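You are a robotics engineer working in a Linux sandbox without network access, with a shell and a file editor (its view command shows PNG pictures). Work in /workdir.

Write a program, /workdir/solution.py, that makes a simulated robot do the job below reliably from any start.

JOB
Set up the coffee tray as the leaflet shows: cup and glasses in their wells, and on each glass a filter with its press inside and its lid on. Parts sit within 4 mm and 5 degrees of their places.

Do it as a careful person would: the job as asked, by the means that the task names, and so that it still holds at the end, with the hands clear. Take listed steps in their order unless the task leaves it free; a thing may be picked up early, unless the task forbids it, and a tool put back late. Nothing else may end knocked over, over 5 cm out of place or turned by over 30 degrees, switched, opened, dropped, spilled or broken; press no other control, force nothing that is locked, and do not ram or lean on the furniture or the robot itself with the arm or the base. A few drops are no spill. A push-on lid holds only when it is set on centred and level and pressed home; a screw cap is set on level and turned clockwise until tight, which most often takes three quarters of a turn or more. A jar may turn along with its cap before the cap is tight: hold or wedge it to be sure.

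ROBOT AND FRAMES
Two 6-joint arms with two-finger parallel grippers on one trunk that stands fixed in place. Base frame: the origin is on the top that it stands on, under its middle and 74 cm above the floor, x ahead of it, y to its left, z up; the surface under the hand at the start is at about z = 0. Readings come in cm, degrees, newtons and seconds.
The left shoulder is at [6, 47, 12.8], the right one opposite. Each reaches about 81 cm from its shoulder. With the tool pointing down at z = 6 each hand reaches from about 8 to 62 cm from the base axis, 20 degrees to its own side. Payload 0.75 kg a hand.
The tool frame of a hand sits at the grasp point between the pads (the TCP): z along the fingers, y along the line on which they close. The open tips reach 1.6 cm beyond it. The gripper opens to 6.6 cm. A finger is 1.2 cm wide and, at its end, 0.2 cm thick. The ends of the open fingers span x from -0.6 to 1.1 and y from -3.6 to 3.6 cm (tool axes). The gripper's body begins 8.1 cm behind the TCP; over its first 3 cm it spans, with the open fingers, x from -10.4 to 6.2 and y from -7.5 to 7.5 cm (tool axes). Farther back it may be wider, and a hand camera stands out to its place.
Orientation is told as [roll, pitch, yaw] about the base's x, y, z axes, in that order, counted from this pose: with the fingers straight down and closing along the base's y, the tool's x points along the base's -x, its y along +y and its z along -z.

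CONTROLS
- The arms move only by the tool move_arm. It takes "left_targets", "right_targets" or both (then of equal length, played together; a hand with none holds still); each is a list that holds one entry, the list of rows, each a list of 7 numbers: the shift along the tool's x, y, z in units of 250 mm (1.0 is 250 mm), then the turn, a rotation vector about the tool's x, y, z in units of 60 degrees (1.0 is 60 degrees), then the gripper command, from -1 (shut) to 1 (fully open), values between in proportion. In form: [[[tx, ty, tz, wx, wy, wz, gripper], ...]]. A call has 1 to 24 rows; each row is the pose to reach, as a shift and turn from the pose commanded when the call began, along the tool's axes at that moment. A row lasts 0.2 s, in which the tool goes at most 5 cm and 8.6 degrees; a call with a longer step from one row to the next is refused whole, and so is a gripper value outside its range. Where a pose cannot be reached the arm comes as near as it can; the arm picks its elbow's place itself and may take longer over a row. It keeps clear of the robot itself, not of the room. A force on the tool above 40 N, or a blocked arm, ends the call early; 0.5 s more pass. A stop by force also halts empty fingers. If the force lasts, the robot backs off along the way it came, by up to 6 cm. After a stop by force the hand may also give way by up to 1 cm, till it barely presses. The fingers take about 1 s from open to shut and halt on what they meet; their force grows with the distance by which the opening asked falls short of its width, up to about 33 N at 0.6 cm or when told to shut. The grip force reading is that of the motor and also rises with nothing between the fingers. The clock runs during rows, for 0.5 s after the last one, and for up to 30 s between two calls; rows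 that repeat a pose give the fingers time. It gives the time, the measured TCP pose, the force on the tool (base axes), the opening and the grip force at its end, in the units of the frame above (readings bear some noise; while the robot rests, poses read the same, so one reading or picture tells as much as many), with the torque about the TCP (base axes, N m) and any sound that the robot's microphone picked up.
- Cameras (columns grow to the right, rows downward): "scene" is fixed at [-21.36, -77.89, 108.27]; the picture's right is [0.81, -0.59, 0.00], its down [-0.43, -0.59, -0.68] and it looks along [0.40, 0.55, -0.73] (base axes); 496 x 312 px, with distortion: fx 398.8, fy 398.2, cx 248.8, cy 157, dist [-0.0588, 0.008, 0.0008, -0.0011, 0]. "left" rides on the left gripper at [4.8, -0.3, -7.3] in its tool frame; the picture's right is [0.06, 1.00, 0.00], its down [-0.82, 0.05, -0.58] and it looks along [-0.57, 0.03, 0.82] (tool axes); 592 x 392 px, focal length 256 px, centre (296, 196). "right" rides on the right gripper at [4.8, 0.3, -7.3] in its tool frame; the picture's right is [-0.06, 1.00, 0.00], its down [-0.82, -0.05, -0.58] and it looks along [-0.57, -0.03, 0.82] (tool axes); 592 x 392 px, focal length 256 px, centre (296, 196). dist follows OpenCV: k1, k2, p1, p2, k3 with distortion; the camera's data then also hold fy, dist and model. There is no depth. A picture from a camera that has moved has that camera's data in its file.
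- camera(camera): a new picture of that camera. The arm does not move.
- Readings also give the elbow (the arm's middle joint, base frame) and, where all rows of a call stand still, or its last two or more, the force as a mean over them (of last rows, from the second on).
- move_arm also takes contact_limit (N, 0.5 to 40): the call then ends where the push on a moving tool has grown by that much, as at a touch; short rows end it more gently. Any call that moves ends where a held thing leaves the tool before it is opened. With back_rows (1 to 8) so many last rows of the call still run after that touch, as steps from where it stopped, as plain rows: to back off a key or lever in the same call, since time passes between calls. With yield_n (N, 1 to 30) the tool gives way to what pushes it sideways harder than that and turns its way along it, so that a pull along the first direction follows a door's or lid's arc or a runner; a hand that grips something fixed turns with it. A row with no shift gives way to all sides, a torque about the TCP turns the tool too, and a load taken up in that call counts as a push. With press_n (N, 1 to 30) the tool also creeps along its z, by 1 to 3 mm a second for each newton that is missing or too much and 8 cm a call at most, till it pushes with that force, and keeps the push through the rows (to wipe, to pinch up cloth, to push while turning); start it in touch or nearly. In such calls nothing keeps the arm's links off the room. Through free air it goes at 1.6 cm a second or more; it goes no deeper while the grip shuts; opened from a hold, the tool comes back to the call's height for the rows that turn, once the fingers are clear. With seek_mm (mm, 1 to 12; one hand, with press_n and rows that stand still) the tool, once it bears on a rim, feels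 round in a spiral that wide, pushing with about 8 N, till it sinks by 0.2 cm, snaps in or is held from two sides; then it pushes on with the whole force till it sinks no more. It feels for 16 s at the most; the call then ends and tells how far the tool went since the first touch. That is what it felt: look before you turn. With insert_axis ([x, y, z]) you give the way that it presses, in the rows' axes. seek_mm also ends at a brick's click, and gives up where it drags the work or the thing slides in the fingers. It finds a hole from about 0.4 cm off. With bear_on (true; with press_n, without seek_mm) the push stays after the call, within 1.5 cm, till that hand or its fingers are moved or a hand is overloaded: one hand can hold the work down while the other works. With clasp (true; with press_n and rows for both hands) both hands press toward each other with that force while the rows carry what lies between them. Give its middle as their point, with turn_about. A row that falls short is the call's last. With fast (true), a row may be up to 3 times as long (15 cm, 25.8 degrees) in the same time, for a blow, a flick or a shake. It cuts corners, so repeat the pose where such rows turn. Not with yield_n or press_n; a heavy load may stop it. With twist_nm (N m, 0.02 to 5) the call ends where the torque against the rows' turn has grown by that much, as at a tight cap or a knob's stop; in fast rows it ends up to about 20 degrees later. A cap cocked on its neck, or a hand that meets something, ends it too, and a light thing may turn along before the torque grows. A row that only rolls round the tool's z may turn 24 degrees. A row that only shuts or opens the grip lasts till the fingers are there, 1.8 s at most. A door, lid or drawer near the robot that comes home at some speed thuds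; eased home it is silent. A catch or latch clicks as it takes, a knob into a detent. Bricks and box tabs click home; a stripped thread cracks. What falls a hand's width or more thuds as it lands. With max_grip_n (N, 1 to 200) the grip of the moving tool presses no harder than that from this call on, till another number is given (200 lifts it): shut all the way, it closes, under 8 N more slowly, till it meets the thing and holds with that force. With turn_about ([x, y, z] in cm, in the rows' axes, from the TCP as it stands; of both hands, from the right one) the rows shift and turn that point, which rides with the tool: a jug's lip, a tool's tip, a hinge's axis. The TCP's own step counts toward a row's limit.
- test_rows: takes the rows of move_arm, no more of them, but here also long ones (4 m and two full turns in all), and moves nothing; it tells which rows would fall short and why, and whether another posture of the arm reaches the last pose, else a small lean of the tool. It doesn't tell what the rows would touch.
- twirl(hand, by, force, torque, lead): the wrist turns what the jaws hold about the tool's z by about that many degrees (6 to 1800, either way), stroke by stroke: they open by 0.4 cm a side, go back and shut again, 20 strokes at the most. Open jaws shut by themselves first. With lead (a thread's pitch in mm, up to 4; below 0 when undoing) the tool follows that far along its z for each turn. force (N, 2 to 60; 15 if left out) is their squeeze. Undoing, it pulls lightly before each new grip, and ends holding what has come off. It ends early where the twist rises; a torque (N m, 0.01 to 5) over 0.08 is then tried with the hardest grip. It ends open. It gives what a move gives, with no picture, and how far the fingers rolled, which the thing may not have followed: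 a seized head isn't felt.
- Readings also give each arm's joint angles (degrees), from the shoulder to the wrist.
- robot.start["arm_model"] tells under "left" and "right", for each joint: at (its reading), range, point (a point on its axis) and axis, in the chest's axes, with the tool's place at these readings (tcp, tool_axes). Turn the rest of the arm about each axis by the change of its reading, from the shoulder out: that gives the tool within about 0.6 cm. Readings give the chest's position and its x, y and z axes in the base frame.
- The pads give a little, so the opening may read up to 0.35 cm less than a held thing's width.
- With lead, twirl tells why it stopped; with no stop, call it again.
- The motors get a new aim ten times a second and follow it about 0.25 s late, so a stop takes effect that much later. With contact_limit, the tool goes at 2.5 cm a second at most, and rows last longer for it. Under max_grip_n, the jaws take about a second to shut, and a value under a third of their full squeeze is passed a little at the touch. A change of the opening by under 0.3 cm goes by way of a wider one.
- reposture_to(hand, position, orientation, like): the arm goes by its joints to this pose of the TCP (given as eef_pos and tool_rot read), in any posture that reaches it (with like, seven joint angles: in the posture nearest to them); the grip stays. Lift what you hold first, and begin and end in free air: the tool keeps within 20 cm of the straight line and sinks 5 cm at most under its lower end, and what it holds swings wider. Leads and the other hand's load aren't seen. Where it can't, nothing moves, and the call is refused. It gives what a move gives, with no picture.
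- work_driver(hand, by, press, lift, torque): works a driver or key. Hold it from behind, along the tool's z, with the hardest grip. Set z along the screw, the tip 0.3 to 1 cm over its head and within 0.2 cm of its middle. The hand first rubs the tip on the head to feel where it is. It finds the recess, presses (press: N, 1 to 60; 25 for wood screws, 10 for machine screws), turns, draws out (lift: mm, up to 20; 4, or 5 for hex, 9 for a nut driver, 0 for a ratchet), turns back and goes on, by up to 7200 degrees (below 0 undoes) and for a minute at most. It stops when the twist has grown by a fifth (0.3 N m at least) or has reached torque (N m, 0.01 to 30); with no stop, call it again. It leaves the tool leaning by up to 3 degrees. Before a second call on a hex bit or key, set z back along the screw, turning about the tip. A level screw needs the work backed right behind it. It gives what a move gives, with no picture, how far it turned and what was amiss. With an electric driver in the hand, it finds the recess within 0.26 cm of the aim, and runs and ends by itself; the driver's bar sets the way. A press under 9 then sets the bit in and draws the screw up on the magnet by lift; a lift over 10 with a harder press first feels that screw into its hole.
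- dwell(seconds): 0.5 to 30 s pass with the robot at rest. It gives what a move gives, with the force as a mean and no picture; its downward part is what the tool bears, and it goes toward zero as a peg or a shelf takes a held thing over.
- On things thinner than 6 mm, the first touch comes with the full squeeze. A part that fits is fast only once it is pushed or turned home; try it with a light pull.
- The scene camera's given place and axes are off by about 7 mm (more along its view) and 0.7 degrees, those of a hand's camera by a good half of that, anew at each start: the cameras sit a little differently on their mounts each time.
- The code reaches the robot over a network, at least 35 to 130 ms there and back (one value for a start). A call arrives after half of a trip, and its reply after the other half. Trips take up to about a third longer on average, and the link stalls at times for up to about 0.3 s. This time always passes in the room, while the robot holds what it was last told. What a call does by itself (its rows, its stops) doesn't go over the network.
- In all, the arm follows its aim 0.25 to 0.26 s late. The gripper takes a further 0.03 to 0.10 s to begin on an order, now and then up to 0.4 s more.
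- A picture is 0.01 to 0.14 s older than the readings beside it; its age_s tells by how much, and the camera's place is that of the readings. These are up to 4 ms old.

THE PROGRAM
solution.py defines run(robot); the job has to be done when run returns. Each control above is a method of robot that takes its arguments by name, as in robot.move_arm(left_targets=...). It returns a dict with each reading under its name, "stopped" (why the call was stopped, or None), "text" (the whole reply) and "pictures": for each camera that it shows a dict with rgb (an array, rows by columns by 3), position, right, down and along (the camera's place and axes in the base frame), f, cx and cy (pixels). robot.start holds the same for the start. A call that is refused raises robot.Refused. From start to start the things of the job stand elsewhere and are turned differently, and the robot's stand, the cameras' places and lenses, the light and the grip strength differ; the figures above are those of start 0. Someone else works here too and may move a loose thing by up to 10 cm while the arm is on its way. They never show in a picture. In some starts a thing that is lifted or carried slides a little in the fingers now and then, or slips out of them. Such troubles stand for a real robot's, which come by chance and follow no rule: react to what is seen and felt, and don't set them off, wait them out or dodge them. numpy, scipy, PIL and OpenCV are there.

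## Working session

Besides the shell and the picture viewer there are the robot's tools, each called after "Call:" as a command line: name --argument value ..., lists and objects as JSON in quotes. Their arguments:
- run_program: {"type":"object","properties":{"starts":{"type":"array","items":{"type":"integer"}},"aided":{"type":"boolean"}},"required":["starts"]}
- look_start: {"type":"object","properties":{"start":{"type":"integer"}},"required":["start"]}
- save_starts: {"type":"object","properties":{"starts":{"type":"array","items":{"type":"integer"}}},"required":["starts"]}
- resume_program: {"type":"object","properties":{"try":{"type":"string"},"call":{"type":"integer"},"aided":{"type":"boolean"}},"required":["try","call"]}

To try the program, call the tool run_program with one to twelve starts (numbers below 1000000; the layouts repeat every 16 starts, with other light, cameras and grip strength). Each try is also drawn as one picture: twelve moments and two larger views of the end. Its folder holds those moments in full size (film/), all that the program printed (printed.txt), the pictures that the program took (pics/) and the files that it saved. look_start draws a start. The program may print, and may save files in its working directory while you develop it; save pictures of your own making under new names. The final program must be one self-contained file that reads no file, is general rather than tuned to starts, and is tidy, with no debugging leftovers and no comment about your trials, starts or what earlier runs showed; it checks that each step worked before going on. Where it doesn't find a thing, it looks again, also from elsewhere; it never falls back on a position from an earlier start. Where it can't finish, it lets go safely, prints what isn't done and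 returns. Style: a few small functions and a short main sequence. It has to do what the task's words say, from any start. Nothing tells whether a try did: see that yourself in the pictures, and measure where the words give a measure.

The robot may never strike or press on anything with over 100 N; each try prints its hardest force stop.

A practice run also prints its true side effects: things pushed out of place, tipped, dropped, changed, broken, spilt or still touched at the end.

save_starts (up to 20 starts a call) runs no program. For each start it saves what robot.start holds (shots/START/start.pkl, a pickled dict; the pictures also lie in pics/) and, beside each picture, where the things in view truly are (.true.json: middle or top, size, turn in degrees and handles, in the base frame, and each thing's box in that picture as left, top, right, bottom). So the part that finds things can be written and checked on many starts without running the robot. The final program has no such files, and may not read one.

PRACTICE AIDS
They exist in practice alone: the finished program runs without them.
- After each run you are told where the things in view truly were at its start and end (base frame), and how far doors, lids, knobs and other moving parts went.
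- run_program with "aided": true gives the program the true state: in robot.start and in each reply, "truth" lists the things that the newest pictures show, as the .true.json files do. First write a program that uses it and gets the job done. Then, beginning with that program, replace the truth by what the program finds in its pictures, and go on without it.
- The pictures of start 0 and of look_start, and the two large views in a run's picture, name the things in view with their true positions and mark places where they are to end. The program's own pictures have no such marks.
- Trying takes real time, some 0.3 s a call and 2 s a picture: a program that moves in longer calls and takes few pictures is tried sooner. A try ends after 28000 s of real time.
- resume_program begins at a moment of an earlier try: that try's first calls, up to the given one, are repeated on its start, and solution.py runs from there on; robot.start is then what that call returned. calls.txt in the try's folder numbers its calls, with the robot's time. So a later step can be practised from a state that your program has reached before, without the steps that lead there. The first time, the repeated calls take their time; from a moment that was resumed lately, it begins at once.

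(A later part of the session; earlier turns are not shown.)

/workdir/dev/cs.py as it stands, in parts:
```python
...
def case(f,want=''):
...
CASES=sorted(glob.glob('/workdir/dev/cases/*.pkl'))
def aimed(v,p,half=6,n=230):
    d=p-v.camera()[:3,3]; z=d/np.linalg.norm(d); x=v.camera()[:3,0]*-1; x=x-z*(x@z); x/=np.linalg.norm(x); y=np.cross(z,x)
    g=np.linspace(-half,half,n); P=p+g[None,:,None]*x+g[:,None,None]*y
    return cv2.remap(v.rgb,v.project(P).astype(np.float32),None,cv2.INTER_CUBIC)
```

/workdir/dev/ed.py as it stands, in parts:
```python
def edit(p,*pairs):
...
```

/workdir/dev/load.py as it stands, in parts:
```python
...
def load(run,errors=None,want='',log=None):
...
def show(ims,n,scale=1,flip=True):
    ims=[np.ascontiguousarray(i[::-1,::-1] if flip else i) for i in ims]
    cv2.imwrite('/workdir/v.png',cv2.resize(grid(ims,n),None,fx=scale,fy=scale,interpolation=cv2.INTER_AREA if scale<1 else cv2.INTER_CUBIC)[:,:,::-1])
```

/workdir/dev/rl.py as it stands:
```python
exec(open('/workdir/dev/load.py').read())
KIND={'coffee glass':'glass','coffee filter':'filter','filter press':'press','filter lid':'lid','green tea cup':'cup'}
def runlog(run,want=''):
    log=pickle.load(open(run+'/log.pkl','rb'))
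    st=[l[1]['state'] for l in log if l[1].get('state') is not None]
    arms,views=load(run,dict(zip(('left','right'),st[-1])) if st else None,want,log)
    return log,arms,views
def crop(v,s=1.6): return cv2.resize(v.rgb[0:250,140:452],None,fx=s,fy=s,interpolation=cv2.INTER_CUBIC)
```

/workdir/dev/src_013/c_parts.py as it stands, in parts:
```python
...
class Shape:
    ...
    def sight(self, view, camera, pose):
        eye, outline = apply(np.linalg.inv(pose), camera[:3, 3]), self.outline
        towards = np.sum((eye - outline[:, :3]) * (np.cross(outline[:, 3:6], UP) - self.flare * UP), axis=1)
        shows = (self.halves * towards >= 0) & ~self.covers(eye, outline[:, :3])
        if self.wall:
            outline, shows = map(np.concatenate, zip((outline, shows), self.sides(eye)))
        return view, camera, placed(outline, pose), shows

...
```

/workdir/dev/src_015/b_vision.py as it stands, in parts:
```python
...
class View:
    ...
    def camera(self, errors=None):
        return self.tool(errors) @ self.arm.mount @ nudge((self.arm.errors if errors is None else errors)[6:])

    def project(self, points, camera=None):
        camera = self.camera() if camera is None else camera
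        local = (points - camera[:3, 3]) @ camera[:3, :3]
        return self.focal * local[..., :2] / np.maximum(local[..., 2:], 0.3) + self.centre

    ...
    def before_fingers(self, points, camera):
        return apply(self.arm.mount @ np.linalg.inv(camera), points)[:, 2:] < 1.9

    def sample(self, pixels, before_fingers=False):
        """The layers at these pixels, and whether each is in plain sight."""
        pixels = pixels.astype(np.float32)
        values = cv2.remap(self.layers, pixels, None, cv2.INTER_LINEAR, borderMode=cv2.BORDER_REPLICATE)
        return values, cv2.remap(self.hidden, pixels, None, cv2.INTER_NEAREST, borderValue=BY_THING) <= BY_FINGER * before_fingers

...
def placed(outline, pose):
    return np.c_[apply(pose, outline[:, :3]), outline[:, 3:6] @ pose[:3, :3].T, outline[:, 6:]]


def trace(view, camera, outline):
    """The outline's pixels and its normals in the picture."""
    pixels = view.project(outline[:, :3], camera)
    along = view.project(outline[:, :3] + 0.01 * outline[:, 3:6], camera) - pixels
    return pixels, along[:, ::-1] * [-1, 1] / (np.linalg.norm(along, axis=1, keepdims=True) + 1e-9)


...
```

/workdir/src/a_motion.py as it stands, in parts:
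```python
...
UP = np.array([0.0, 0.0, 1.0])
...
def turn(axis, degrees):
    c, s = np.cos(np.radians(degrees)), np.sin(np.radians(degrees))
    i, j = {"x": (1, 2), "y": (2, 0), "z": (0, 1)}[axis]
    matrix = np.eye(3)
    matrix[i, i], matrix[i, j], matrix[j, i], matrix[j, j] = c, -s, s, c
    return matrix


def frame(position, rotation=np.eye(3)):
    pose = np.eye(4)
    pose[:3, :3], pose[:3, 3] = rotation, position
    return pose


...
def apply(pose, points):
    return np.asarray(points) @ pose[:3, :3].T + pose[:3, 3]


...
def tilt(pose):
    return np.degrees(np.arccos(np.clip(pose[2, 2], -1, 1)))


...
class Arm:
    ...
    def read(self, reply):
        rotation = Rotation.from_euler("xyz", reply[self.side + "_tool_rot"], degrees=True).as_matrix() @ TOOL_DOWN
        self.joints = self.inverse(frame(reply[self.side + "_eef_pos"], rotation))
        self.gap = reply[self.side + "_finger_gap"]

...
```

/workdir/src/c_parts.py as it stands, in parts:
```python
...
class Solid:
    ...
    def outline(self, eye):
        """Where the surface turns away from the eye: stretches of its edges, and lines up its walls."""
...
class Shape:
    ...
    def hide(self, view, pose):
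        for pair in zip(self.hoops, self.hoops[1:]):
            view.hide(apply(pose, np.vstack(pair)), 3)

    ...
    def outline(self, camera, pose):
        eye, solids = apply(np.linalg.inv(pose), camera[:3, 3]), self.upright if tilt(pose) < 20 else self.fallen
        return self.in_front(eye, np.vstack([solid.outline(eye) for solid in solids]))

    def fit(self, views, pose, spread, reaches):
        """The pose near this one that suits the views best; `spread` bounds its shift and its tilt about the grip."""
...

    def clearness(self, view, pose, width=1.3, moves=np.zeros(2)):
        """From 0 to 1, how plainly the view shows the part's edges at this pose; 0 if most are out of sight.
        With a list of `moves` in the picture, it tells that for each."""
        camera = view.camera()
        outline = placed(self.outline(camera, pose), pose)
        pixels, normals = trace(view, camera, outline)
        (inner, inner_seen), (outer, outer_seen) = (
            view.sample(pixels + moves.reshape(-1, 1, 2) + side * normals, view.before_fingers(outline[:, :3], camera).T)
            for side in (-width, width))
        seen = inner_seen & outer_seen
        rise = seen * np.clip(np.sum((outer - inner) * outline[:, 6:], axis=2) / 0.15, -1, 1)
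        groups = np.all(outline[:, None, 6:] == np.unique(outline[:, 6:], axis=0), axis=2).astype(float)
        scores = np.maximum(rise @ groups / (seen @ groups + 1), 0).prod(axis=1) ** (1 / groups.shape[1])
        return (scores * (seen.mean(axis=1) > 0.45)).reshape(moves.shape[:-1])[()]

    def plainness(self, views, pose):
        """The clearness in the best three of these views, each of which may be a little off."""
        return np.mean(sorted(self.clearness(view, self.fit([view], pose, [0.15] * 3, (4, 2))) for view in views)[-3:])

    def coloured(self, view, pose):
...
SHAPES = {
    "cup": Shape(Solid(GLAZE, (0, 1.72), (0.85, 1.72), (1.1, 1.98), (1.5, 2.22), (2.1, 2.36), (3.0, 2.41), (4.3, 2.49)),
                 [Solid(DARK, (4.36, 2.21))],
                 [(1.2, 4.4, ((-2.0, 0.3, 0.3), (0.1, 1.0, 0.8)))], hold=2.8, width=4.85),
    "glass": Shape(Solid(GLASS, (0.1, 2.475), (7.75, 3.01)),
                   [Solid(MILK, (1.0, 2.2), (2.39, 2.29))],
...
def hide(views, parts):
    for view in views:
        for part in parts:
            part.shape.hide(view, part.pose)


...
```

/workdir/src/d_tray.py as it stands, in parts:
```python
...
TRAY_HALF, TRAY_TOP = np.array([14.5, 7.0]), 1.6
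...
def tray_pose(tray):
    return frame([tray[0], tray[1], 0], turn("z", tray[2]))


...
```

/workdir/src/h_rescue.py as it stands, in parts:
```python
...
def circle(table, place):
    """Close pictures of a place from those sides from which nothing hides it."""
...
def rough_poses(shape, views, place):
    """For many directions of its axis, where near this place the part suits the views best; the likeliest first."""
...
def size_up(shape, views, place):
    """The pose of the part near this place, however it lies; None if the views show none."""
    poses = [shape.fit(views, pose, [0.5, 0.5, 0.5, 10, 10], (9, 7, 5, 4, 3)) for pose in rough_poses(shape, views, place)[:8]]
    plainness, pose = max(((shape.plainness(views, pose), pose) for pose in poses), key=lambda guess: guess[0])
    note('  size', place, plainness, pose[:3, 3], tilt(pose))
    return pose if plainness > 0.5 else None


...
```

```bash
cd /workdir; cat src/h_rescue.py; cat dev/cs.py dev/t34.py dev/mk2.py dev/load.py dev/ed.py; ls dev/cases; ls runs
```

```text
# ---------------------------------------------------------------- parts that have fallen

MOST_LEAN = 42
TILTS = {"cup": (15, 85), "glass": (12, 86), "filter": (35, 108), "press": (38, 116), "lid": (55, 135)}
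#       up to the first tilt a part falls back onto its foot; at the second it lies at rest


def circle(table, place):
    """Close pictures of a place from those sides from which nothing hides it."""
    own = [part for part in table.parts if np.hypot(*(part.position - place)[:2]) < 2]

    def will_do(arm, pose):
        ray = np.linspace(place, apply(pose, arm.mount[:3, 3]), 20)[2:]
        return table.room(arm, [pose], hand_points(OPEN_GAP)) > MARGIN and table.gaps(ray, own).min() > 0.8

    def tour(arm):
        stops = []
        for twist, lean in ((-125, 10), (-65, 12), (0, -15), (0, 12), (65, 12), (125, 10)):
            poses = [tool_pose(place, arm.bearing(place) + twist, lean) @ frame([2, 0, -distance]) for distance in (11, 15, 19, 24)]
            stops += [pose for pose in poses if will_do(arm, pose)][:1]
        return stops if len(stops) < 6 else stops[1:-1]
    arm = max(table.arms, key=lambda arm: 30 * min(len(tour(arm)), 4) - np.linalg.norm(place - arm.shoulder))
    views = []
    for pose in tour(arm):
        go(table, arm, pose)
        views.append(arm.look())
    go(table, arm, home(arm))
    return views


def rough_poses(shape, views, place):
    """For many directions of its axis, where near this place the part suits the views best; the likeliest first."""
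    shifts = np.mgrid[-3:3.1:0.5, -3:3.1:0.5, 0:1.7:0.8].reshape(3, -1).T
    guesses = []
    for slant in range(0, 181, 18):
        for yaw in np.linspace(0, 360, int(19 * np.sin(np.radians(slant))) + 1, endpoint=False):
            pose = frame(np.zeros(3), turn("z", yaw) @ turn("y", slant)) @ frame(-shape.height / 2 * UP)
            pose = frame(place - apply(pose, shape.hull)[:, 2].min() * UP) @ pose
            scores = sum(shape.clearness(view, pose, 4, view.project(place + shifts) - view.project(place)) for view in views)
            guesses.append((scores.max(), frame(shifts[scores.argmax()]) @ pose))
    return [pose for _, pose in sorted(guesses, key=lambda guess: -guess[0])]


def size_up(shape, views, place):
    """The pose of the part near this place, however it lies; None if the views show none."""
    poses = [shape.fit(views, pose, [0.5, 0.5, 0.5, 10, 10], (9, 7, 5, 4, 3)) for pose in rough_poses(shape, views, place)[:8]]
    plainness, pose = max(((shape.plainness(views, pose), pose) for pose in poses), key=lambda guess: guess[0])
    note('  size', place, plainness, pose[:3, 3], tilt(pose))
    return pose if plainness > 0.5 else None


def odd_places(table, shape, views):
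    """Places where the views show something of this size that is no wood and no known thing, the plainest first."""
    xs, ys = np.arange(0, 72, 0.5), np.arange(-62, 62, 0.5)
    places = np.dstack([*np.meshgrid(xs, ys), np.zeros((len(ys), len(xs)))])
    hide(views, table.parts)
    pale = np.nan_to_num(shade_map(views, xs, ys, 2.5, lambda colour: colour[..., GREY] / 0.2 - 0.3))
    pale *= table.gaps(places.reshape(-1, 3) + 5.5 * UP, table.parts).reshape(pale.shape) > 3.8
    score = cv2.GaussianBlur(pale, (0, 0), 1.1 * shape.radius) - 1.6 * cv2.GaussianBlur(pale, (0, 0), 14)
    score /= 1 + np.sum((places[..., :2] - table.tray[:2]) ** 2, axis=2) / 40 ** 2
    peaks = (score >= cv2.dilate(score, np.ones((17, 17)))) & (score > 0.04)
    return list(places[peaks][np.argsort(-score[peaks])][:4])


def resting_pose(arm, spot, twist, lean):
    """The pose of the hand in which what it holds just touches the table at this spot."""
    hand = tool_pose(spot, arm.bearing(spot) + twist, lean)
    hull = apply(hand @ arm.held, arm.load.shape.hull)
    return frame(spot - [*hull[:, :2].mean(axis=0), hull[:, 2].min()]) @ hand


def put_down(table, arm):
    """Put what the hand holds on a free spot of the table: on its foot if the hand can turn it that far, else
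    on its side and crosswise, where it can be gripped better."""
    arm.robot.tag = 'putting ' + arm.load.kind
    pin_load(arm)
    part, upright, (rights, rests) = arm.load, upright_lean(arm.held), TILTS[arm.load.kind]
    part.position, stands = (arm.pose @ arm.held)[:3, 3], abs(upright) < MOST_LEAN + rights
    lean = np.clip(upright if stands else upright - np.sign(upright) * rests, -MOST_LEAN, MOST_LEAN)
    best = (-np.inf,)
    for spot, twist in product(table.free_spots(part), (0, 45, -45, 90, -90, 120, -120) if stands else (90, -90)):
        goal = resting_pose(arm, spot, twist, lean)
        room = table.room(arm, [goal, lifted(goal, 8)], hand_points(OPEN_GAP), [part])
        if room > best[0]:
            room = min(room, table.route(arm, arm.pose, lifted(goal, 3), outer_points(arm), [part])[1])
            best = max(best, (room, spot, twist), key=lambda way: way[0])
        if best[0] > 1.2:
            break
    note('put down', part.kind, upright, lean, best)
    go(table, arm, lifted(resting_pose(arm, *best[1:], lean), 3))
    pin_load(arm)
    goal = resting_pose(arm, *best[1:], lean)
    arm.swoop(lifted(goal, 0.8))
    arm.rise((goal - arm.pose)[2, 3], pace=0.3)
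    let_go(arm)
    table.parts.remove(part)
    table.parts += [Part(part.kind, best[1])] if stands else []


def stand_up(table, part):
    """Grip a part that leans or lies across its axis, from the side of its top, and put it down anew."""
    azimuth, ways = np.degrees(np.arctan2(part.rotation[1, 2], part.rotation[0, 2])), []
    for arm, yaw, lean in product(table.arms, azimuth + np.arange(0, 360, 15), range(-MOST_LEAN, MOST_LEAN + 1, 7)):
        twist = wrap(yaw - arm.bearing(part.position))
        held = np.linalg.inv(grasp_pose(arm, part, part.position, twist, lean)) @ part.pose
        upright = abs(upright_lean(held))
        steepest = 45 if part.width < 2 else 115 if 2 * part.shape.radius > OPEN_GAP else 180
        if abs(held[1, 2]) < 0.08 and upright < steepest:
            cost = crowding(table, arm, part, part.position, twist, lean) + (upright / 40) ** 2 + (lean / 60) ** 2 + (twist / 120) ** 2
            cost += 20 * (upright > MOST_LEAN + TILTS[part.kind][0] - 2) + table.failures.count((part.kind, arm, lean))
            ways.append((cost, arm, twist, lean))
    cost, arm, twist, lean = min(ways, key=lambda way: way[0], default=(np.inf, None, 0, 0))
    if cost == np.inf:
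        raise Setback(f"the {part.kind} has fallen where it cannot be gripped")
    note('stand up', part.kind, tilt(part.pose), arm.side, twist, lean, cost)
    table.failures.append((part.kind, arm, lean))
    pick(table, arm, part, twist, lean)
    put_down(table, arm)
    withdraw(table)


def withdraw(table):
    """Empty the hands and bring them home."""
    for arm in table.arms:
        if arm.load:
            put_down(table, arm)
        if np.linalg.norm((arm.pose - home(arm))[:3, 3]) > 4:
            arm.grip(max(arm.gap_asked, min(arm.gap + 1.0, OPEN_GAP)))
            if arm.can_reach(lifted(arm.pose, 4)):
                arm.rise(4)
            arm.gap_asked = OPEN_GAP
            go(table, arm, home(arm))


def look_over(table, place):
    """Close views of a place; where that is on the tray, they also tell where the tray is."""
    table.arms[0].robot.tag = 'circle'
    views = circle(table, place + 2.5 * UP)
    if views and np.hypot(*(place - table.tray)[:2]) < TRAY_HALF[0]:
        table.put_tray(fit_tray(views, table.tray, [1, 1, 2, 0.2])[0][:3])
    hide(views, [part for part in table.parts if np.hypot(*(part.position - place)[:2]) > 2])
    return views


def examine(table, kind, place, expected=None):
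    """Look closely for a part of this kind at a place. It may have dropped into a seat, or need standing up."""
    views = look_over(table, place)
    if not views:
        return
    if expected:
        table.parts.remove(expected)
    for seat in table.open_seats():
        position = table.place_of(seat)
        near = seat.kind == kind and np.hypot(*(position - place)[:2]) < 4
        if near and sits(kind, position, views, 0.6 if kind == "press" else 0.35):
            seat.part = Part(kind, position)
            seat.part.seat = seat
            return table.parts.append(seat.part)
    pose = size_up(SHAPES[kind], views, place)
    if pose is not None:
        table.parts.append(Part(kind, pose[:3, 3], pose[:3, :3] if tilt(pose) > 4 else np.eye(3)))
        if tilt(pose) > 4:
            stand_up(table, table.parts[-1])


def recover(table, shift):
    """After a setback: look the table over again, and find the parts whose turn it is, wherever they have got to."""
    withdraw(table)
    table.arms[0].robot.tag = 'again'
    views, seats = look_again(table, shift), table.open_seats()
    if not seats:
        return
    kind, cup = seats[0].kind, table.seats[0].part
    places = [table.place_of(seat) for seat in seats] + odd_places(table, SHAPES[kind], views)
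    places += [cup.position + 3 * UP] if cup else []
    for part in table.loose(kind):
        examine(table, kind, part.position, part)
    for place in places:
        known = [part for part in table.parts if part.kind == kind]
        if len(known) < COUNTS[kind] and all(np.hypot(*(part.position - place)[:2]) > 3 for part in known):
            examine(table, kind, place)
exec(open('/workdir/dev/rl.py').read())
note=lambda *a:None
def case(f,want=''):
    c=types.SimpleNamespace(**pickle.load(open(f,'rb'))); log=c.log
    kw=[l[1] for l in log if l[1].get('known')][0]
    c.arms,c.views=load(None,dict(zip(('left','right'),kw['state'])),want,log)
    t=c.table=Table(list(c.arms.values())); t.tray,t.leaflet,P=kw['known']
    for k,p,s in P:
        part=Part(k,p); t.parts.append(part)
        if s is not None: part.seat=t.seats[s]; t.seats[s].part=part
    c.close=[v for v in c.views if v.tag.startswith('circle')][:4 if '016_' in f else 9]; c.far=[v for v in c.views if v.tag.startswith('lost')]
    return c
CASES=sorted(glob.glob('/workdir/dev/cases/*.pkl'))
def aimed(v,p,half=6,n=230):
    d=p-v.camera()[:3,3]; z=d/np.linalg.norm(d); x=v.camera()[:3,0]*-1; x=x-z*(x@z); x/=np.linalg.norm(x); y=np.cross(z,x)
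    g=np.linspace(-half,half,n); P=p+g[None,:,None]*x+g[:,None,None]*y
    return cv2.remap(v.rgb,v.project(P).astype(np.float32),None,cv2.INTER_CUBIC)
exec(open('/workdir/dev/cs.py').read())
ims=[]; rng=np.random.default_rng(1)
for f in CASES:
    h=pickle.load(open(f,'rb'))
    if (h['tilt']<5)!=(sys.argv[1]=='up'): continue
    c=case(f,'circle'); sh=SHAPES[c.kind]
    if not c.close: print(c.name,'no views'); continue
    for v in c.close:
        for p in c.table.parts:
            if not(c.centre[2]>8 and p.seat): p.shape.hide(v,frame(p.position))
    place=np.r_[c.centre[:2]+rng.normal(0,1,2),0 if c.centre[2]<8 else round(c.centre[2]-sh.height/2,1)]
    t=time.time(); cl,pose=size_up(sh,c.close,place)
    print(c.name,c.kind,len(c.close),'true tilt',c.tilt,'fit %.0f'%tilt(pose),'clear %.2f'%cl,apply(pose,[0,0,sh.height/2])-c.centre,'low %.2f'%apply(pose,sh.hull)[:,2].min(),'%.1fs'%(time.time()-t))
    for v in c.close:
        v.rgb=v.rgb.copy()
        for x,y in v.project(placed(sh.outline(v.camera(),pose),pose)[:,:3]): cv2.circle(v.rgb,(int(x*8),int(y*8)),6,(255,0,255),-1,cv2.LINE_AA,3)
    ims+=([aimed(v,c.centre,6,190) for v in c.close]+[np.zeros((190,190,3),np.uint8)]*4)[:4]
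show(ims,8,flip=False)
# cases from a recovery run: every circle with a part near its aim
exec(open('/workdir/dev/rl.py').read())
import re
for run in sys.argv[1:]:
    log=pickle.load(open('runs/'+run+'/log.pkl','rb')); done=[]; kind=None
    for l in open('runs/'+run+'/notes.txt'):
        m=re.match(r'\d+ +sits (\w+)|\d+ SETBACK (?:the|a) (cup|glass|filter|press|lid)',l)
        if m and m[2]: kind=m[2]
        m=re.match(r'(\d+) +size \[(.*?)\]',l)
        if not m: continue
        i=int(m[1]); place=np.array(m[2].split(),float); a=i-1; moves=0; cams=[]
        while log[a][1]['tag']=='circle':
            if log[a][0]=='camera':
                v=log[a][2]['pictures'][log[a][1]['camera']]; d=place+2.5*UP-v['position']; P=camera_pose(v); loc=d@P[:3,:3]
                if loc[2]<0 or np.hypot(loc[0]/loc[2],loc[1]/loc[2]+.27)>.2: break
                cams.append(a)
            a-=1
        T=[t for c in cams for t in log[c][2]['truth'] if KIND.get(t['name'])==kind and np.hypot(*(t['centre']-place)[:2])<4.5]
        if not T or not cams: continue
        t=T[0]; key=(kind,round(t['centre'][0]),round(t['centre'][1]),t['tilt']//8,round(place[2]/3))
        if key in done or (t['tilt']<3 and abs(t['centre'][2]-SHAPES[kind].height/2)<.3): continue
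        done.append(key); sub=[log[0]]+[(n,kw,o if n=='camera' else {k:v for k,v in o.items() if k!='pictures'}) for n,kw,o in log[min(cams)-1:i]]
        name='%s_%d'%(run.replace('start',''),i); print(name,kind,t['centre'],t['tilt'],place,len(cams))
        pickle.dump(dict(log=sub,kind=kind,centre=np.array(t['centre']),tilt=t['tilt'],name=name,place=place),open('dev/cases/%s.pkl'%name,'wb'))
    del log
import sys,pickle,types,glob,time
for f in sorted(glob.glob('/workdir/src/[a-h]_*.py')): exec(compile(open(f).read(),f,'exec'))
np.set_printoptions(precision=2,suppress=True,linewidth=170,sign=' ')
RUNS=sorted(glob.glob('/workdir/runs/006_*')+glob.glob('/workdir/runs/009_*'),key=lambda r:int(r.split('start')[1]))
def load(run,errors=None,want='',log=None):
    log=log or pickle.load(open(run+'/log.pkl','rb')); rb=types.SimpleNamespace(start=log[0][2])
    arms={s:Arm(rb,s) for s in ('left','right')}; views=[]
    if errors is not None:
        for s in arms: arms[s].errors=errors[s]
    for i,(name,kw,o) in enumerate(log[1:]):
        if name=='move_arm':
            for a in arms.values(): a.read(o)
        if name=='camera' and want in kw['tag']:
            v=View(arms[kw['camera']],o['pictures'][kw['camera']]); v.tag=kw['tag']; v.truth=o.get('truth'); v.call=i+1; v.rgb=o['pictures'][kw['camera']]['rgb']; views.append(v)
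    return arms,views
def truth(views,name):
    out={}
    for v in views:
        for t in v.truth:
            if t['name']==name: out[tuple(t['centre'])]=t
    return list(out.values())
def grid(ims,n):
    ims=list(ims)
    while len(ims)%n: ims.append(0*ims[0])
    return np.vstack([np.hstack(ims[i:i+n]) for i in range(0,len(ims),n)])
def show(ims,n,scale=1,flip=True):
    ims=[np.ascontiguousarray(i[::-1,::-1] if flip else i) for i in ims]
    cv2.imwrite('/workdir/v.png',cv2.resize(grid(ims,n),None,fx=scale,fy=scale,interpolation=cv2.INTER_AREA if scale<1 else cv2.INTER_CUBIC)[:,:,::-1])
def edit(p,*pairs):
    s=open(p).read()
    for a,b in pairs:
        if isinstance(a,tuple):
            i=s.index(a[0]); j=s.index(a[1],i) if a[1] else len(s); s=s[:i]+b+s[j:]
        else:
            assert s.count(a)==1,(p,a,s.count(a)); s=s.replace(a,b)
    open(p,'w').write(s)
016_0_200.pkl
016_0_266.pkl
016_10_159.pkl
016_10_224.pkl
016_10_295.pkl
016_1_153.pkl
016_1_215.pkl
016_1_280.pkl
016_1_381.pkl
016_1_487.pkl
016_1_547.pkl
016_2_161.pkl
016_2_230.pkl
016_5_152.pkl
016_5_219.pkl
016_5_282.pkl
016_5_382.pkl
016_6_155.pkl
016_6_295.pkl
016_6_354.pkl
016_6_423.pkl
016_6_488.pkl
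016_7_154.pkl
016_7_222.pkl
016_7_286.pkl
016_7_427.pkl
016_7_496.pkl
016_7_555.pkl
016_9_152.pkl
016_9_217.pkl
016_9_319.pkl
016_9_384.pkl
016_9_447.pkl
016_9_508.pkl
017_0_131.pkl
017_0_393.pkl
017_0_578.pkl
017_0_809.pkl
017_11_131.pkl
017_11_388.pkl
017_12_144.pkl
017_12_283.pkl
017_12_458.pkl
017_1_1170.pkl
017_1_140.pkl
017_1_1585.pkl
017_1_551.pkl
017_1_784.pkl
017_1_870.pkl
017_3_1351.pkl
017_3_235.pkl
017_3_500.pkl
017_3_633.pkl
017_4_210.pkl
017_4_338.pkl
017_4_543.pkl
017_6_522.pkl
017_6_769.pkl
017_7_278.pkl
017_7_405.pkl
017_7_578.pkl
006_start0
006_start1
006_start9
009_start10
009_start11
009_start12
009_start13
009_start15
009_start2
009_start3
009_start4
009_start5
009_start6
009_start7
009_start8
011_start1
011_start7
012_start0
012_start1
012_start2
012_start3
012_start4
012_start5
012_start6
012_start8
013_start1
013_start2
013_start3
013_start4
013_start5
013_start6
015_start10
015_start11
015_start12
015_start13
015_start14
015_start15
015_start3
015_start4
015_start8
015_start9
016_start0
016_start1
016_start10
016_start2
016_start5
016_start6
016_start7
016_start9
017_start0
017_start1
017_start11
017_start12
017_start3
017_start4
017_start6
017_start7
```

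```bash
cd /workdir; cat > dev/t40.py <<'E'
# size_up over cases: t40.py pattern [show]
exec(open('/workdir/dev/cs.py').read())
import re
ims=[]; rng=np.random.default_rng(1); last=[]
def note(*a): last[:]=a
for f in CASES:
    h=pickle.load(open(f,'rb'))
    if not re.search(sys.argv[1],'%s %s t%d'%(h['name'],h['kind'],h['tilt'])): continue
    c=case(f,'circle'); sh=SHAPES[c.kind]; rng=np.random.default_rng(int(c.name.split('_')[-1]))
    if not c.close: print(c.name,'no views'); continue
    place=getattr(c,'place',None)
    if place is None: place=np.r_[c.centre[:2]+rng.normal(0,1,2),0 if c.centre[2]<8 else round(c.centre[2]-sh.height/2,1)]
    hide(c.close,[p for p in c.table.parts if np.hypot(*(p.position-place)[:2])>2 and not (p.kind==c.kind and np.hypot(*(p.position-c.centre)[:2])<4)])
    t=time.time(); pose=size_up(c.table,sh,c.close,place) if size_up.__code__.co_argcount==4 else size_up(sh,c.close,place); pose=last[5] if len(last)>5 else pose
    if pose is None: print(c.name,c.kind,len(c.close),'true',c.tilt,'NONE',last[2:]); continue
    err=apply(pose,[0,0,sh.height/2])-c.centre
    print('%-12s %-6s n%d true %3d fit %3.0f plain %.2f'%(c.name,c.kind,len(c.close),c.tilt,tilt(pose),last[2]),err,'z %.1f low %.2f'%(c.centre[2],apply(pose,sh.hull)[:,2].min()),'%.0fs'%(time.time()-t),'  <<<' if abs(tilt(pose)-c.tilt)>6 or last[2]<.5 or np.linalg.norm(err)>1 else '',flush=True)
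    if len(sys.argv)>2:
        for v in c.close:
            v.rgb=v.rgb.copy()
            if sys.argv[2]=='o':
              for x,y in v.project(placed(sh.outline(v.camera(),pose),pose)[:,:3]): cv2.circle(v.rgb,(int(x*8),int(y*8)),6,(255,0,255),-1,cv2.LINE_AA,3)
        ims+=([aimed(v,c.centre,6,230) for v in c.close]+[np.zeros((230,230,3),np.uint8)]*5)[:5]
if ims: show(ims,5,flip=False)
E
sed -i "s/note('  size', place, plainness, pose\[:3, 3\], tilt(pose))/note('  size', place, plainness, pose[:3, 3], tilt(pose), pose)/" src/h_rescue.py
time python3 dev/t40.py '017_11_388|017_12_458|017_3_235|017_1_.* press' n
```

```text
017_11_388   filter n5 true  89 fit 126 plain 0.17 [-0.41  0.71 -0.83] z 4.2 low -0.41 5s   <<<
017_12_458   filter n4 true 108 fit 164 plain 0.16 [-0.43  0.79 -0.38] z 3.4 low -0.48 4s   <<<
017_1_551    press  n2 true   0 fit 177 plain 0.96 [-0.21 -0.17 -2.92] z 3.5 low -1.27 1s   <<<
017_3_235    glass  n4 true   0 fit   0 plain 0.74 [ 0.19 -0.1   0.03] z 5.5 low 1.74 2s 
real	0m13.366s
user	0m12.749s
sys	0m0.528s
```

View /workdir/v.png

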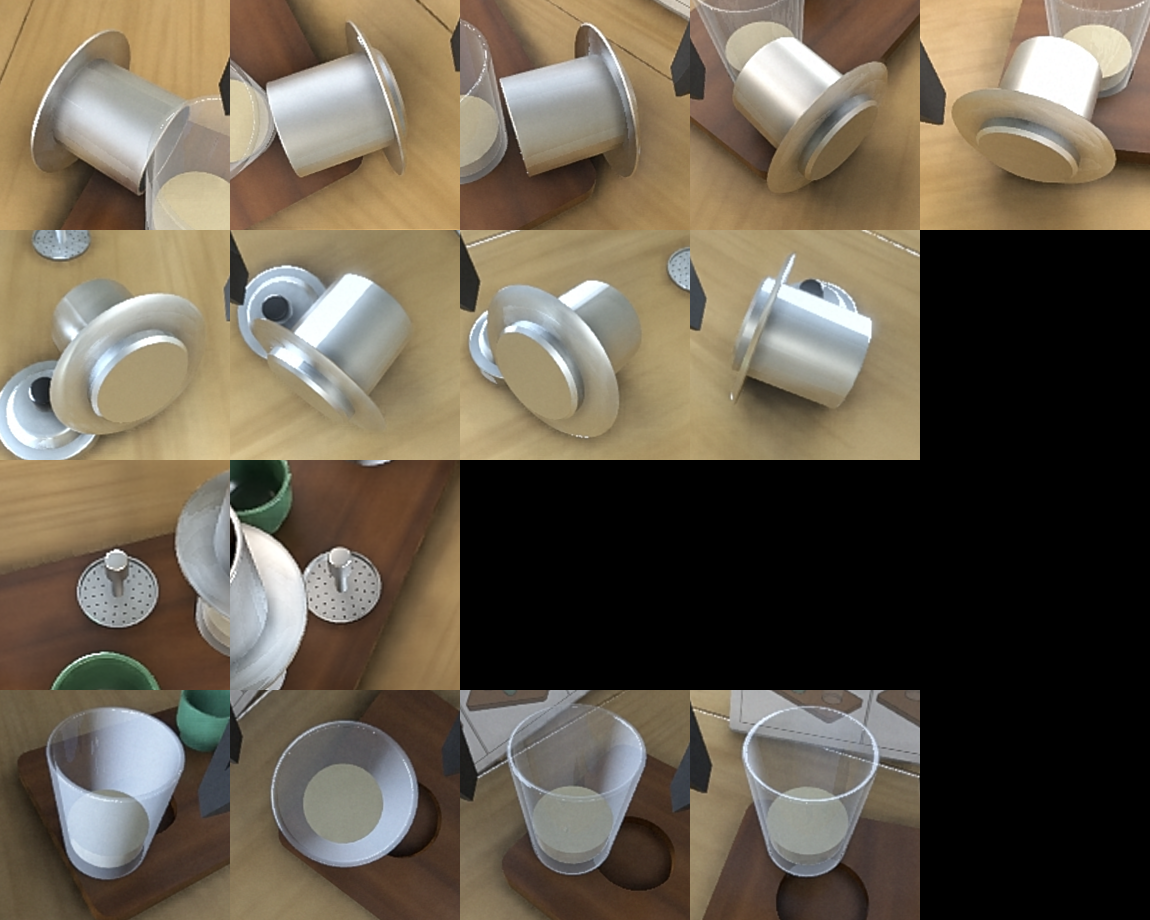

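```bash
cd /workdir; cat > /tmp/e.py <<'E'
exec(open('dev/ed.py').read())
edit('src/c_parts.py',
(('    def clearness(self','    def plainness'),'''    def clearness(self, view, pose, width=1.3, moves=np.zeros(2)):
        """From 0 to 1, how plainly the view shows the part's edges of each contrast at this pose; 0 if most are out
        of sight. With a list of `moves` in the picture, it tells that for each."""
        camera = view.camera()
        outline = placed(self.outline(camera, pose), pose)
        if not len(outline):
            return np.zeros(moves.shape[:-1])[()]
        pixels, normals = trace(view, camera, outline)
        (inner, inner_seen), (outer, outer_seen) = (
            view.sample(pixels + moves.reshape(-1, 1, 2) + side * normals, view.before_fingers(outline[:, :3], camera).T)
            for side in (-width, width))
        seen = inner_seen & outer_seen
        rise = seen * np.clip(np.sum((outer - inner) * outline[:, 6:], axis=2) / 0.15, -1, 1)
        groups = np.all(outline[:, None, 6:] == np.unique(outline[:, 6:], axis=0), axis=2).astype(float)
        weights = np.clip(groups.sum(axis=0) / 20, 0, 1) ** 3
        scores = np.prod(np.maximum(rise @ groups / (seen @ groups + 1), 1e-3) ** (weights / weights.sum()), axis=1)
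        return (scores * (seen.mean(axis=1) > 0.45)).reshape(moves.shape[:-1])[()]

'''))
edit('src/h_rescue.py',
('"cup": (15, 85)','"cup": (15, 75)'),
(('def size_up','def odd_places'),'''def size_up(table, shape, views, place):
    """The pose of the part near this place, however it lies; None if the views show none."""
    def possible(pose):
        hull = apply(pose, shape.hull)
        on_tray = np.all(np.abs(apply(np.linalg.inv(tray_pose(table.tray)), hull)[:, :2]) < TRAY_HALF - 0.7, axis=1)
        return np.min(hull[:, 2] - 0.7 * on_tray) > -0.7
    poses = [shape.fit(views, pose, [0.5, 0.5, 0.5, 10, 10], (9, 7, 5, 4, 3)) for pose in rough_poses(shape, views, place)[:10]]
    plainness, pose = max(((possible(pose) * shape.plainness(views, pose), pose) for pose in poses), key=lambda guess: guess[0])
    note('  size', place, plainness, pose[:3, 3], tilt(pose), pose)
    return pose if plainness > 0.5 else None


'''),
('size_up(SHAPES[kind]','size_up(table, SHAPES[kind]'))
E
python3 /tmp/e.py; (python3 dev/t40.py '^016' > /tmp/a.txt 2>&1 &  python3 dev/t40.py '^017' > /tmp/b.txt 2>&1; wait); cat /tmp/a.txt /tmp/b.txt
```

```text
016_0_200    cup    n3 true   0 fit   0 plain 0.90 [-0.12 -0.25  0.08] z 3.8 low 1.72 2s 
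016_0_266    filter n1 true   0 fit   0 plain 0.97 [-0.08 -0.76  0.09] z 10.8 low 7.97 1s 
016_10_159   glass  n4 true  86 fit  86 plain 0.96 [ 0.24  0.05 -0.04] z 2.7 low -0.10 2s 
016_10_224   cup    n3 true   0 fit   0 plain 0.85 [ 0.36 -0.04 -0.22] z 2.2 low -0.18 2s 
016_10_295   filter n4 true  23 fit  23 plain 0.76 [ 0.61  0.07  0.09] z 3.6 low 0.07 4s 
016_1_153    glass  n4 true  11 fit  12 plain 0.74 [-0.2  -0.    0.14] z 5.5 low 1.44 3s 
016_1_215    cup    n4 true   0 fit   0 plain 0.89 [-0.13 -0.13  0.02] z 2.2 low 0.05 3s 
016_1_280    filter n4 true   0 fit   0 plain 0.98 [-0.17 -0.04  0.07] z 2.9 low 0.05 4s 
016_1_381    press  n1 true   0 fit   0 plain 0.95 [-0.07 -0.04 -0.06] z 1.9 low 0.00 1s 
016_1_487    press  n3 true 116 fit 178 plain 0.34 [ 0.34 -1.11 -1.12] z 3.0 low 0.04 2s   <<<
016_1_547    lid    n4 true   0 fit   1 plain 0.97 [-0.15 -0.06  0.  ] z 1.7 low 0.02 3s 
016_2_161    cup    n3 true   0 fit   1 plain 0.90 [-0.51  0.22 -0.13] z 3.0 low 0.68 2s 
016_2_230    filter n3 true   0 fit   1 plain 0.80 [-0.66  0.27 -0.11] z 10.8 low 7.75 3s 
016_5_152    glass  n4 true   0 fit   0 plain 0.78 [-0.16 -0.23  0.05] z 3.9 low 0.16 3s 
016_5_219    cup    n4 true   0 fit   0 plain 0.84 [ 0.06 -0.02  0.03] z 2.2 low 0.08 3s 
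016_5_282    filter n4 true   0 fit   1 plain 0.97 [-0.04 -0.05  0.07] z 2.9 low 0.04 4s 
016_5_382    press  n3 true 116 fit 113 plain 0.65 [-0.12 -0.17  0.03] z 1.4 low -0.02 2s 
016_6_155    glass  n4 true  86 fit  87 plain 0.98 [-0.12  0.29  0.09] z 2.7 low -0.02 3s 
016_6_295    press  n3 true   0 fit 163 plain 0.40 [-0.26  0.13  0.28] z 12.4 low 10.76 2s   <<<
016_6_354    lid    n4 true   0 fit   1 plain 0.97 [ 0.09  0.13  0.02] z 1.7 low 0.01 4s 
016_6_423    press  n4 true 128 fit 130 plain 0.86 [-0.18  0.35 -0.01] z 2.4 low 0.78 3s 
016_6_488    lid    n3 true   0 fit   2 plain 0.84 [-0.1   0.09  0.08] z 14.7 low 13.03 3s 
016_7_154    glass  n4 true  86 fit  86 plain 0.99 [-0.5   0.23  0.09] z 2.7 low 0.04 3s 
016_7_222    cup    n4 true  13 fit  12 plain 0.88 [-0.47  0.35  0.05] z 3.3 low 0.89 4s 
016_7_286    filter n4 true   0 fit   0 plain 0.98 [-0.31  0.   -0.04] z 2.9 low -0.06 5s 
016_7_427    lid    n2 true  22 fit  21 plain 0.78 [-0.56  0.26  0.08] z 2.6 low 0.09 2s 
016_7_496    press  n3 true   0 fit 163 plain 0.42 [-0.32  0.1   0.16] z 12.4 low 10.64 2s   <<<
016_7_555    lid    n4 true   0 fit   1 plain 0.97 [-0.21  0.01  0.07] z 1.7 low 0.09 3s 
016_9_152    glass  n4 true   0 fit   1 plain 0.84 [ 0.42  0.3  -0.17] z 3.9 low -0.07 3s 
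016_9_217    cup    n3 true   0 fit   1 plain 0.81 [ 0.28 -0.02  0.05] z 2.2 low 0.09 2s 
016_9_319    press  n3 true   0 fit  20 plain 0.07 [ 4.16  0.17  1.28] z 12.4 low 11.21 2s   <<<
016_9_384    lid    n4 true   0 fit   1 plain 0.95 [ 0.16 -0.16  0.12] z 1.7 low 0.12 4s 
016_9_447    press  n4 true   0 fit   0 plain 0.83 [ 0.37  0.24 -0.07] z 1.9 low -0.01 3s 
016_9_508    lid    n4 true   0 fit   1 plain 0.94 [ 0.39  0.36 -0.13] z 1.7 low -0.15 4s 
017_0_131    cup    n3 true   0 fit   0 plain 0.94 [-0.11 -0.77 -0.08] z 3.8 low 1.56 2s 
017_0_393    filter n4 true  22 fit  22 plain 0.85 [-0.29 -0.84 -0.09] z 3.6 low -0.08 4s 
017_0_578    press  n4 true 116 fit 116 plain 0.59 [-0.25 -0.7  -0.17] z 1.4 low -0.10 3s 
017_0_809    lid    n4 true   0 fit   1 plain 0.97 [-0.22 -0.78 -0.14] z 3.3 low 1.46 3s 
017_11_131   cup    n4 true   0 fit   0 plain 0.91 [-0.16  0.52 -0.03] z 3.8 low 1.61 3s 
017_11_388   filter n5 true  89 fit 141 plain 0.18 [ 0.02  1.47 -0.33] z 4.2 low -0.00 5s   <<<
017_12_144   cup    n4 true  72 fit  73 plain 0.76 [ 0.19  0.29  0.04] z 2.3 low 0.03 3s 
017_12_283   glass  n4 true  22 fit  23 plain 0.98 [ 0.06  0.26  0.08] z 4.5 low 0.15 3s 
017_12_458   filter n4 true 108 fit 164 plain 0.17 [-0.43  0.79 -0.38] z 3.4 low -0.48 4s   <<<
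017_1_1170   lid    n4 true 132 fit 133 plain 0.78 [-0.19  0.07  0.08] z 1.6 low 0.05 3s 
017_1_140    cup    n4 true  72 fit  73 plain 0.83 [-0.07 -0.04  0.02] z 2.3 low 0.01 3s 
017_1_1585   lid    n4 true 133 fit 133 plain 0.81 [-0.22 -0.01  0.06] z 1.7 low 0.12 3s 
017_1_551    press  n2 true   0 fit   1 plain 0.79 [-0.23 -0.07  0.28] z 3.5 low 1.93 1s 
017_1_784    lid    n3 true 133 fit 134 plain 0.59 [-0.23 -0.    0.04] z 1.7 low 0.09 2s 
017_1_870    lid    n4 true 133 fit 133 plain 0.70 [-0.25  0.06  0.03] z 1.7 low 0.09 3s 
017_3_1351   lid    n6 true 133 fit 135 plain 0.70 [ 0.34 -0.06 -0.16] z 3.3 low 1.48 6s 
017_3_235    glass  n4 true   0 fit   0 plain 0.74 [ 0.19 -0.1   0.03] z 5.5 low 1.74 3s 
017_3_500    filter n5 true   0 fit   1 plain 0.92 [ 0.25 -0.07  0.01] z 11.5 low 8.59 5s 
017_3_633    press  n4 true  37 fit  35 plain 0.61 [ 0.25 -0.13  0.33] z 2.7 low 0.27 3s 
017_4_210    glass  n4 true   0 fit   0 plain 0.80 [-0.25 -0.74 -0.01] z 5.5 low 1.71 3s 
017_4_338    filter n4 true  11 fit  12 plain 0.86 [-0.4  -0.7  -0.16] z 3.3 low -0.19 4s 
017_4_543    press  n3 true   0 fit 139 plain 0.28 [ 0.82  0.12 -2.5 ] z 15.6 low 11.35 2s   <<<
017_6_522    press  n2 true   0 fit 130 plain 0.64 [ 1.18  1.68 -3.7 ] z 7.1 low 1.79 1s   <<<
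017_6_769    press  n3 true   0 fit   1 plain 0.42 [-0.13  0.38  0.15] z 7.1 low 5.40 2s   <<<
017_7_278    glass  n5 true   0 fit   1 plain 0.95 [-0.43 -0.02 -0.03] z 5.5 low 1.67 4s 
017_7_405    filter n4 true  11 fit  12 plain 0.98 [-0.51 -0.02 -0.1 ] z 3.3 low -0.12 4s 
017_7_578    press  n4 true 116 fit 116 plain 0.66 [-0.36 -0.09  0.06] z 1.4 low 0.12 2s 
```

```bash
cd /workdir; cat > dev/t41.py <<'E'
exec(open('/workdir/dev/cs.py').read())
ims=[]
for name in sys.argv[1:]:
    c=case('dev/cases/%s.pkl'%name,'circle'); sh=SHAPES[c.kind]
    hide(c.close,[p for p in c.table.parts if np.hypot(*(p.position-c.centre)[:2])>2 and p.kind!=c.kind])
    res=[]
    for yaw in range(0,360,15):
        pose=frame(c.centre,turn('z',yaw)@turn('y',c.tilt))@frame(-sh.height/2*UP)
        pose=sh.fit(c.close,pose,[.5,.5,.2,5,5],(9,7,5,4,3)); res.append((sum(sh.clearness(v,pose) for v in c.close),yaw,pose))
    res.sort(key=lambda r:-r[0]); print([(round(r[0],2),r[1],round(tilt(r[2]))) for r in res[:6]]); pose=res[0][2]
    print([round(sh.clearness(v,pose),2) for v in c.close])
    for v in c.close:
        v.rgb=v.rgb.copy(); cam=v.camera(); o=placed(sh.outline(cam,pose),pose); px,n=trace(v,cam,o)
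        (a,sa),(b,sb)=[v.sample((px+s*n)[None]) for s in (-1.3,1.3)]; r=np.sum((b-a)[0]*o[:,6:],1)
        for (x,y),k,s,cc in zip(px,r,(sa&sb)[0],o[:,6]): cv2.circle(v.rgb,(int(x*8),int(y*8)),8,(0,0,0) if not s else (0,255,0) if k>.08 else (255,255,0) if k>0.02 else (255,0,255) if cc==0 else (0,0,255),-1,cv2.LINE_AA,3)
    ims+=([aimed(v,c.centre,6,280) for v in c.close]+[np.zeros((280,280,3),np.uint8)]*5)[:5]
show(ims,5,flip=False)
E
python3 dev/t41.py 017_11_388 017_12_458 017_6_769
```

```text
[(np.float64(1.35), 165, 90), (np.float64(0.89), 150, 90), (np.float64(0.58), 345, 92), (np.float64(0.58), 330, 91), (np.float64(0.42), 240, 85), (np.float64(0.4), 270, 91)]
[np.float64(0.65), np.float64(0.09), np.float64(0.55), np.float64(0.03), np.float64(0.03)]
[(np.float64(0.47), 285, 108), (np.float64(0.44), 300, 108), (np.float64(0.35), 195, 107), (np.float64(0.3), 270, 105), (np.float64(0.28), 210, 108), (np.float64(0.27), 60, 113)]
[np.float64(0.16), np.float64(0.06), np.float64(0.18), np.float64(0.07)]
[(np.float64(1.31), 180, 1), (np.float64(1.31), 240, 1), (np.float64(1.31), 30, 1), (np.float64(1.31), 15, 1), (np.float64(1.31), 225, 1), (np.float64(1.31), 315, 1)]
[np.float64(0.26), np.float64(0.47), np.float64(0.58)]
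```

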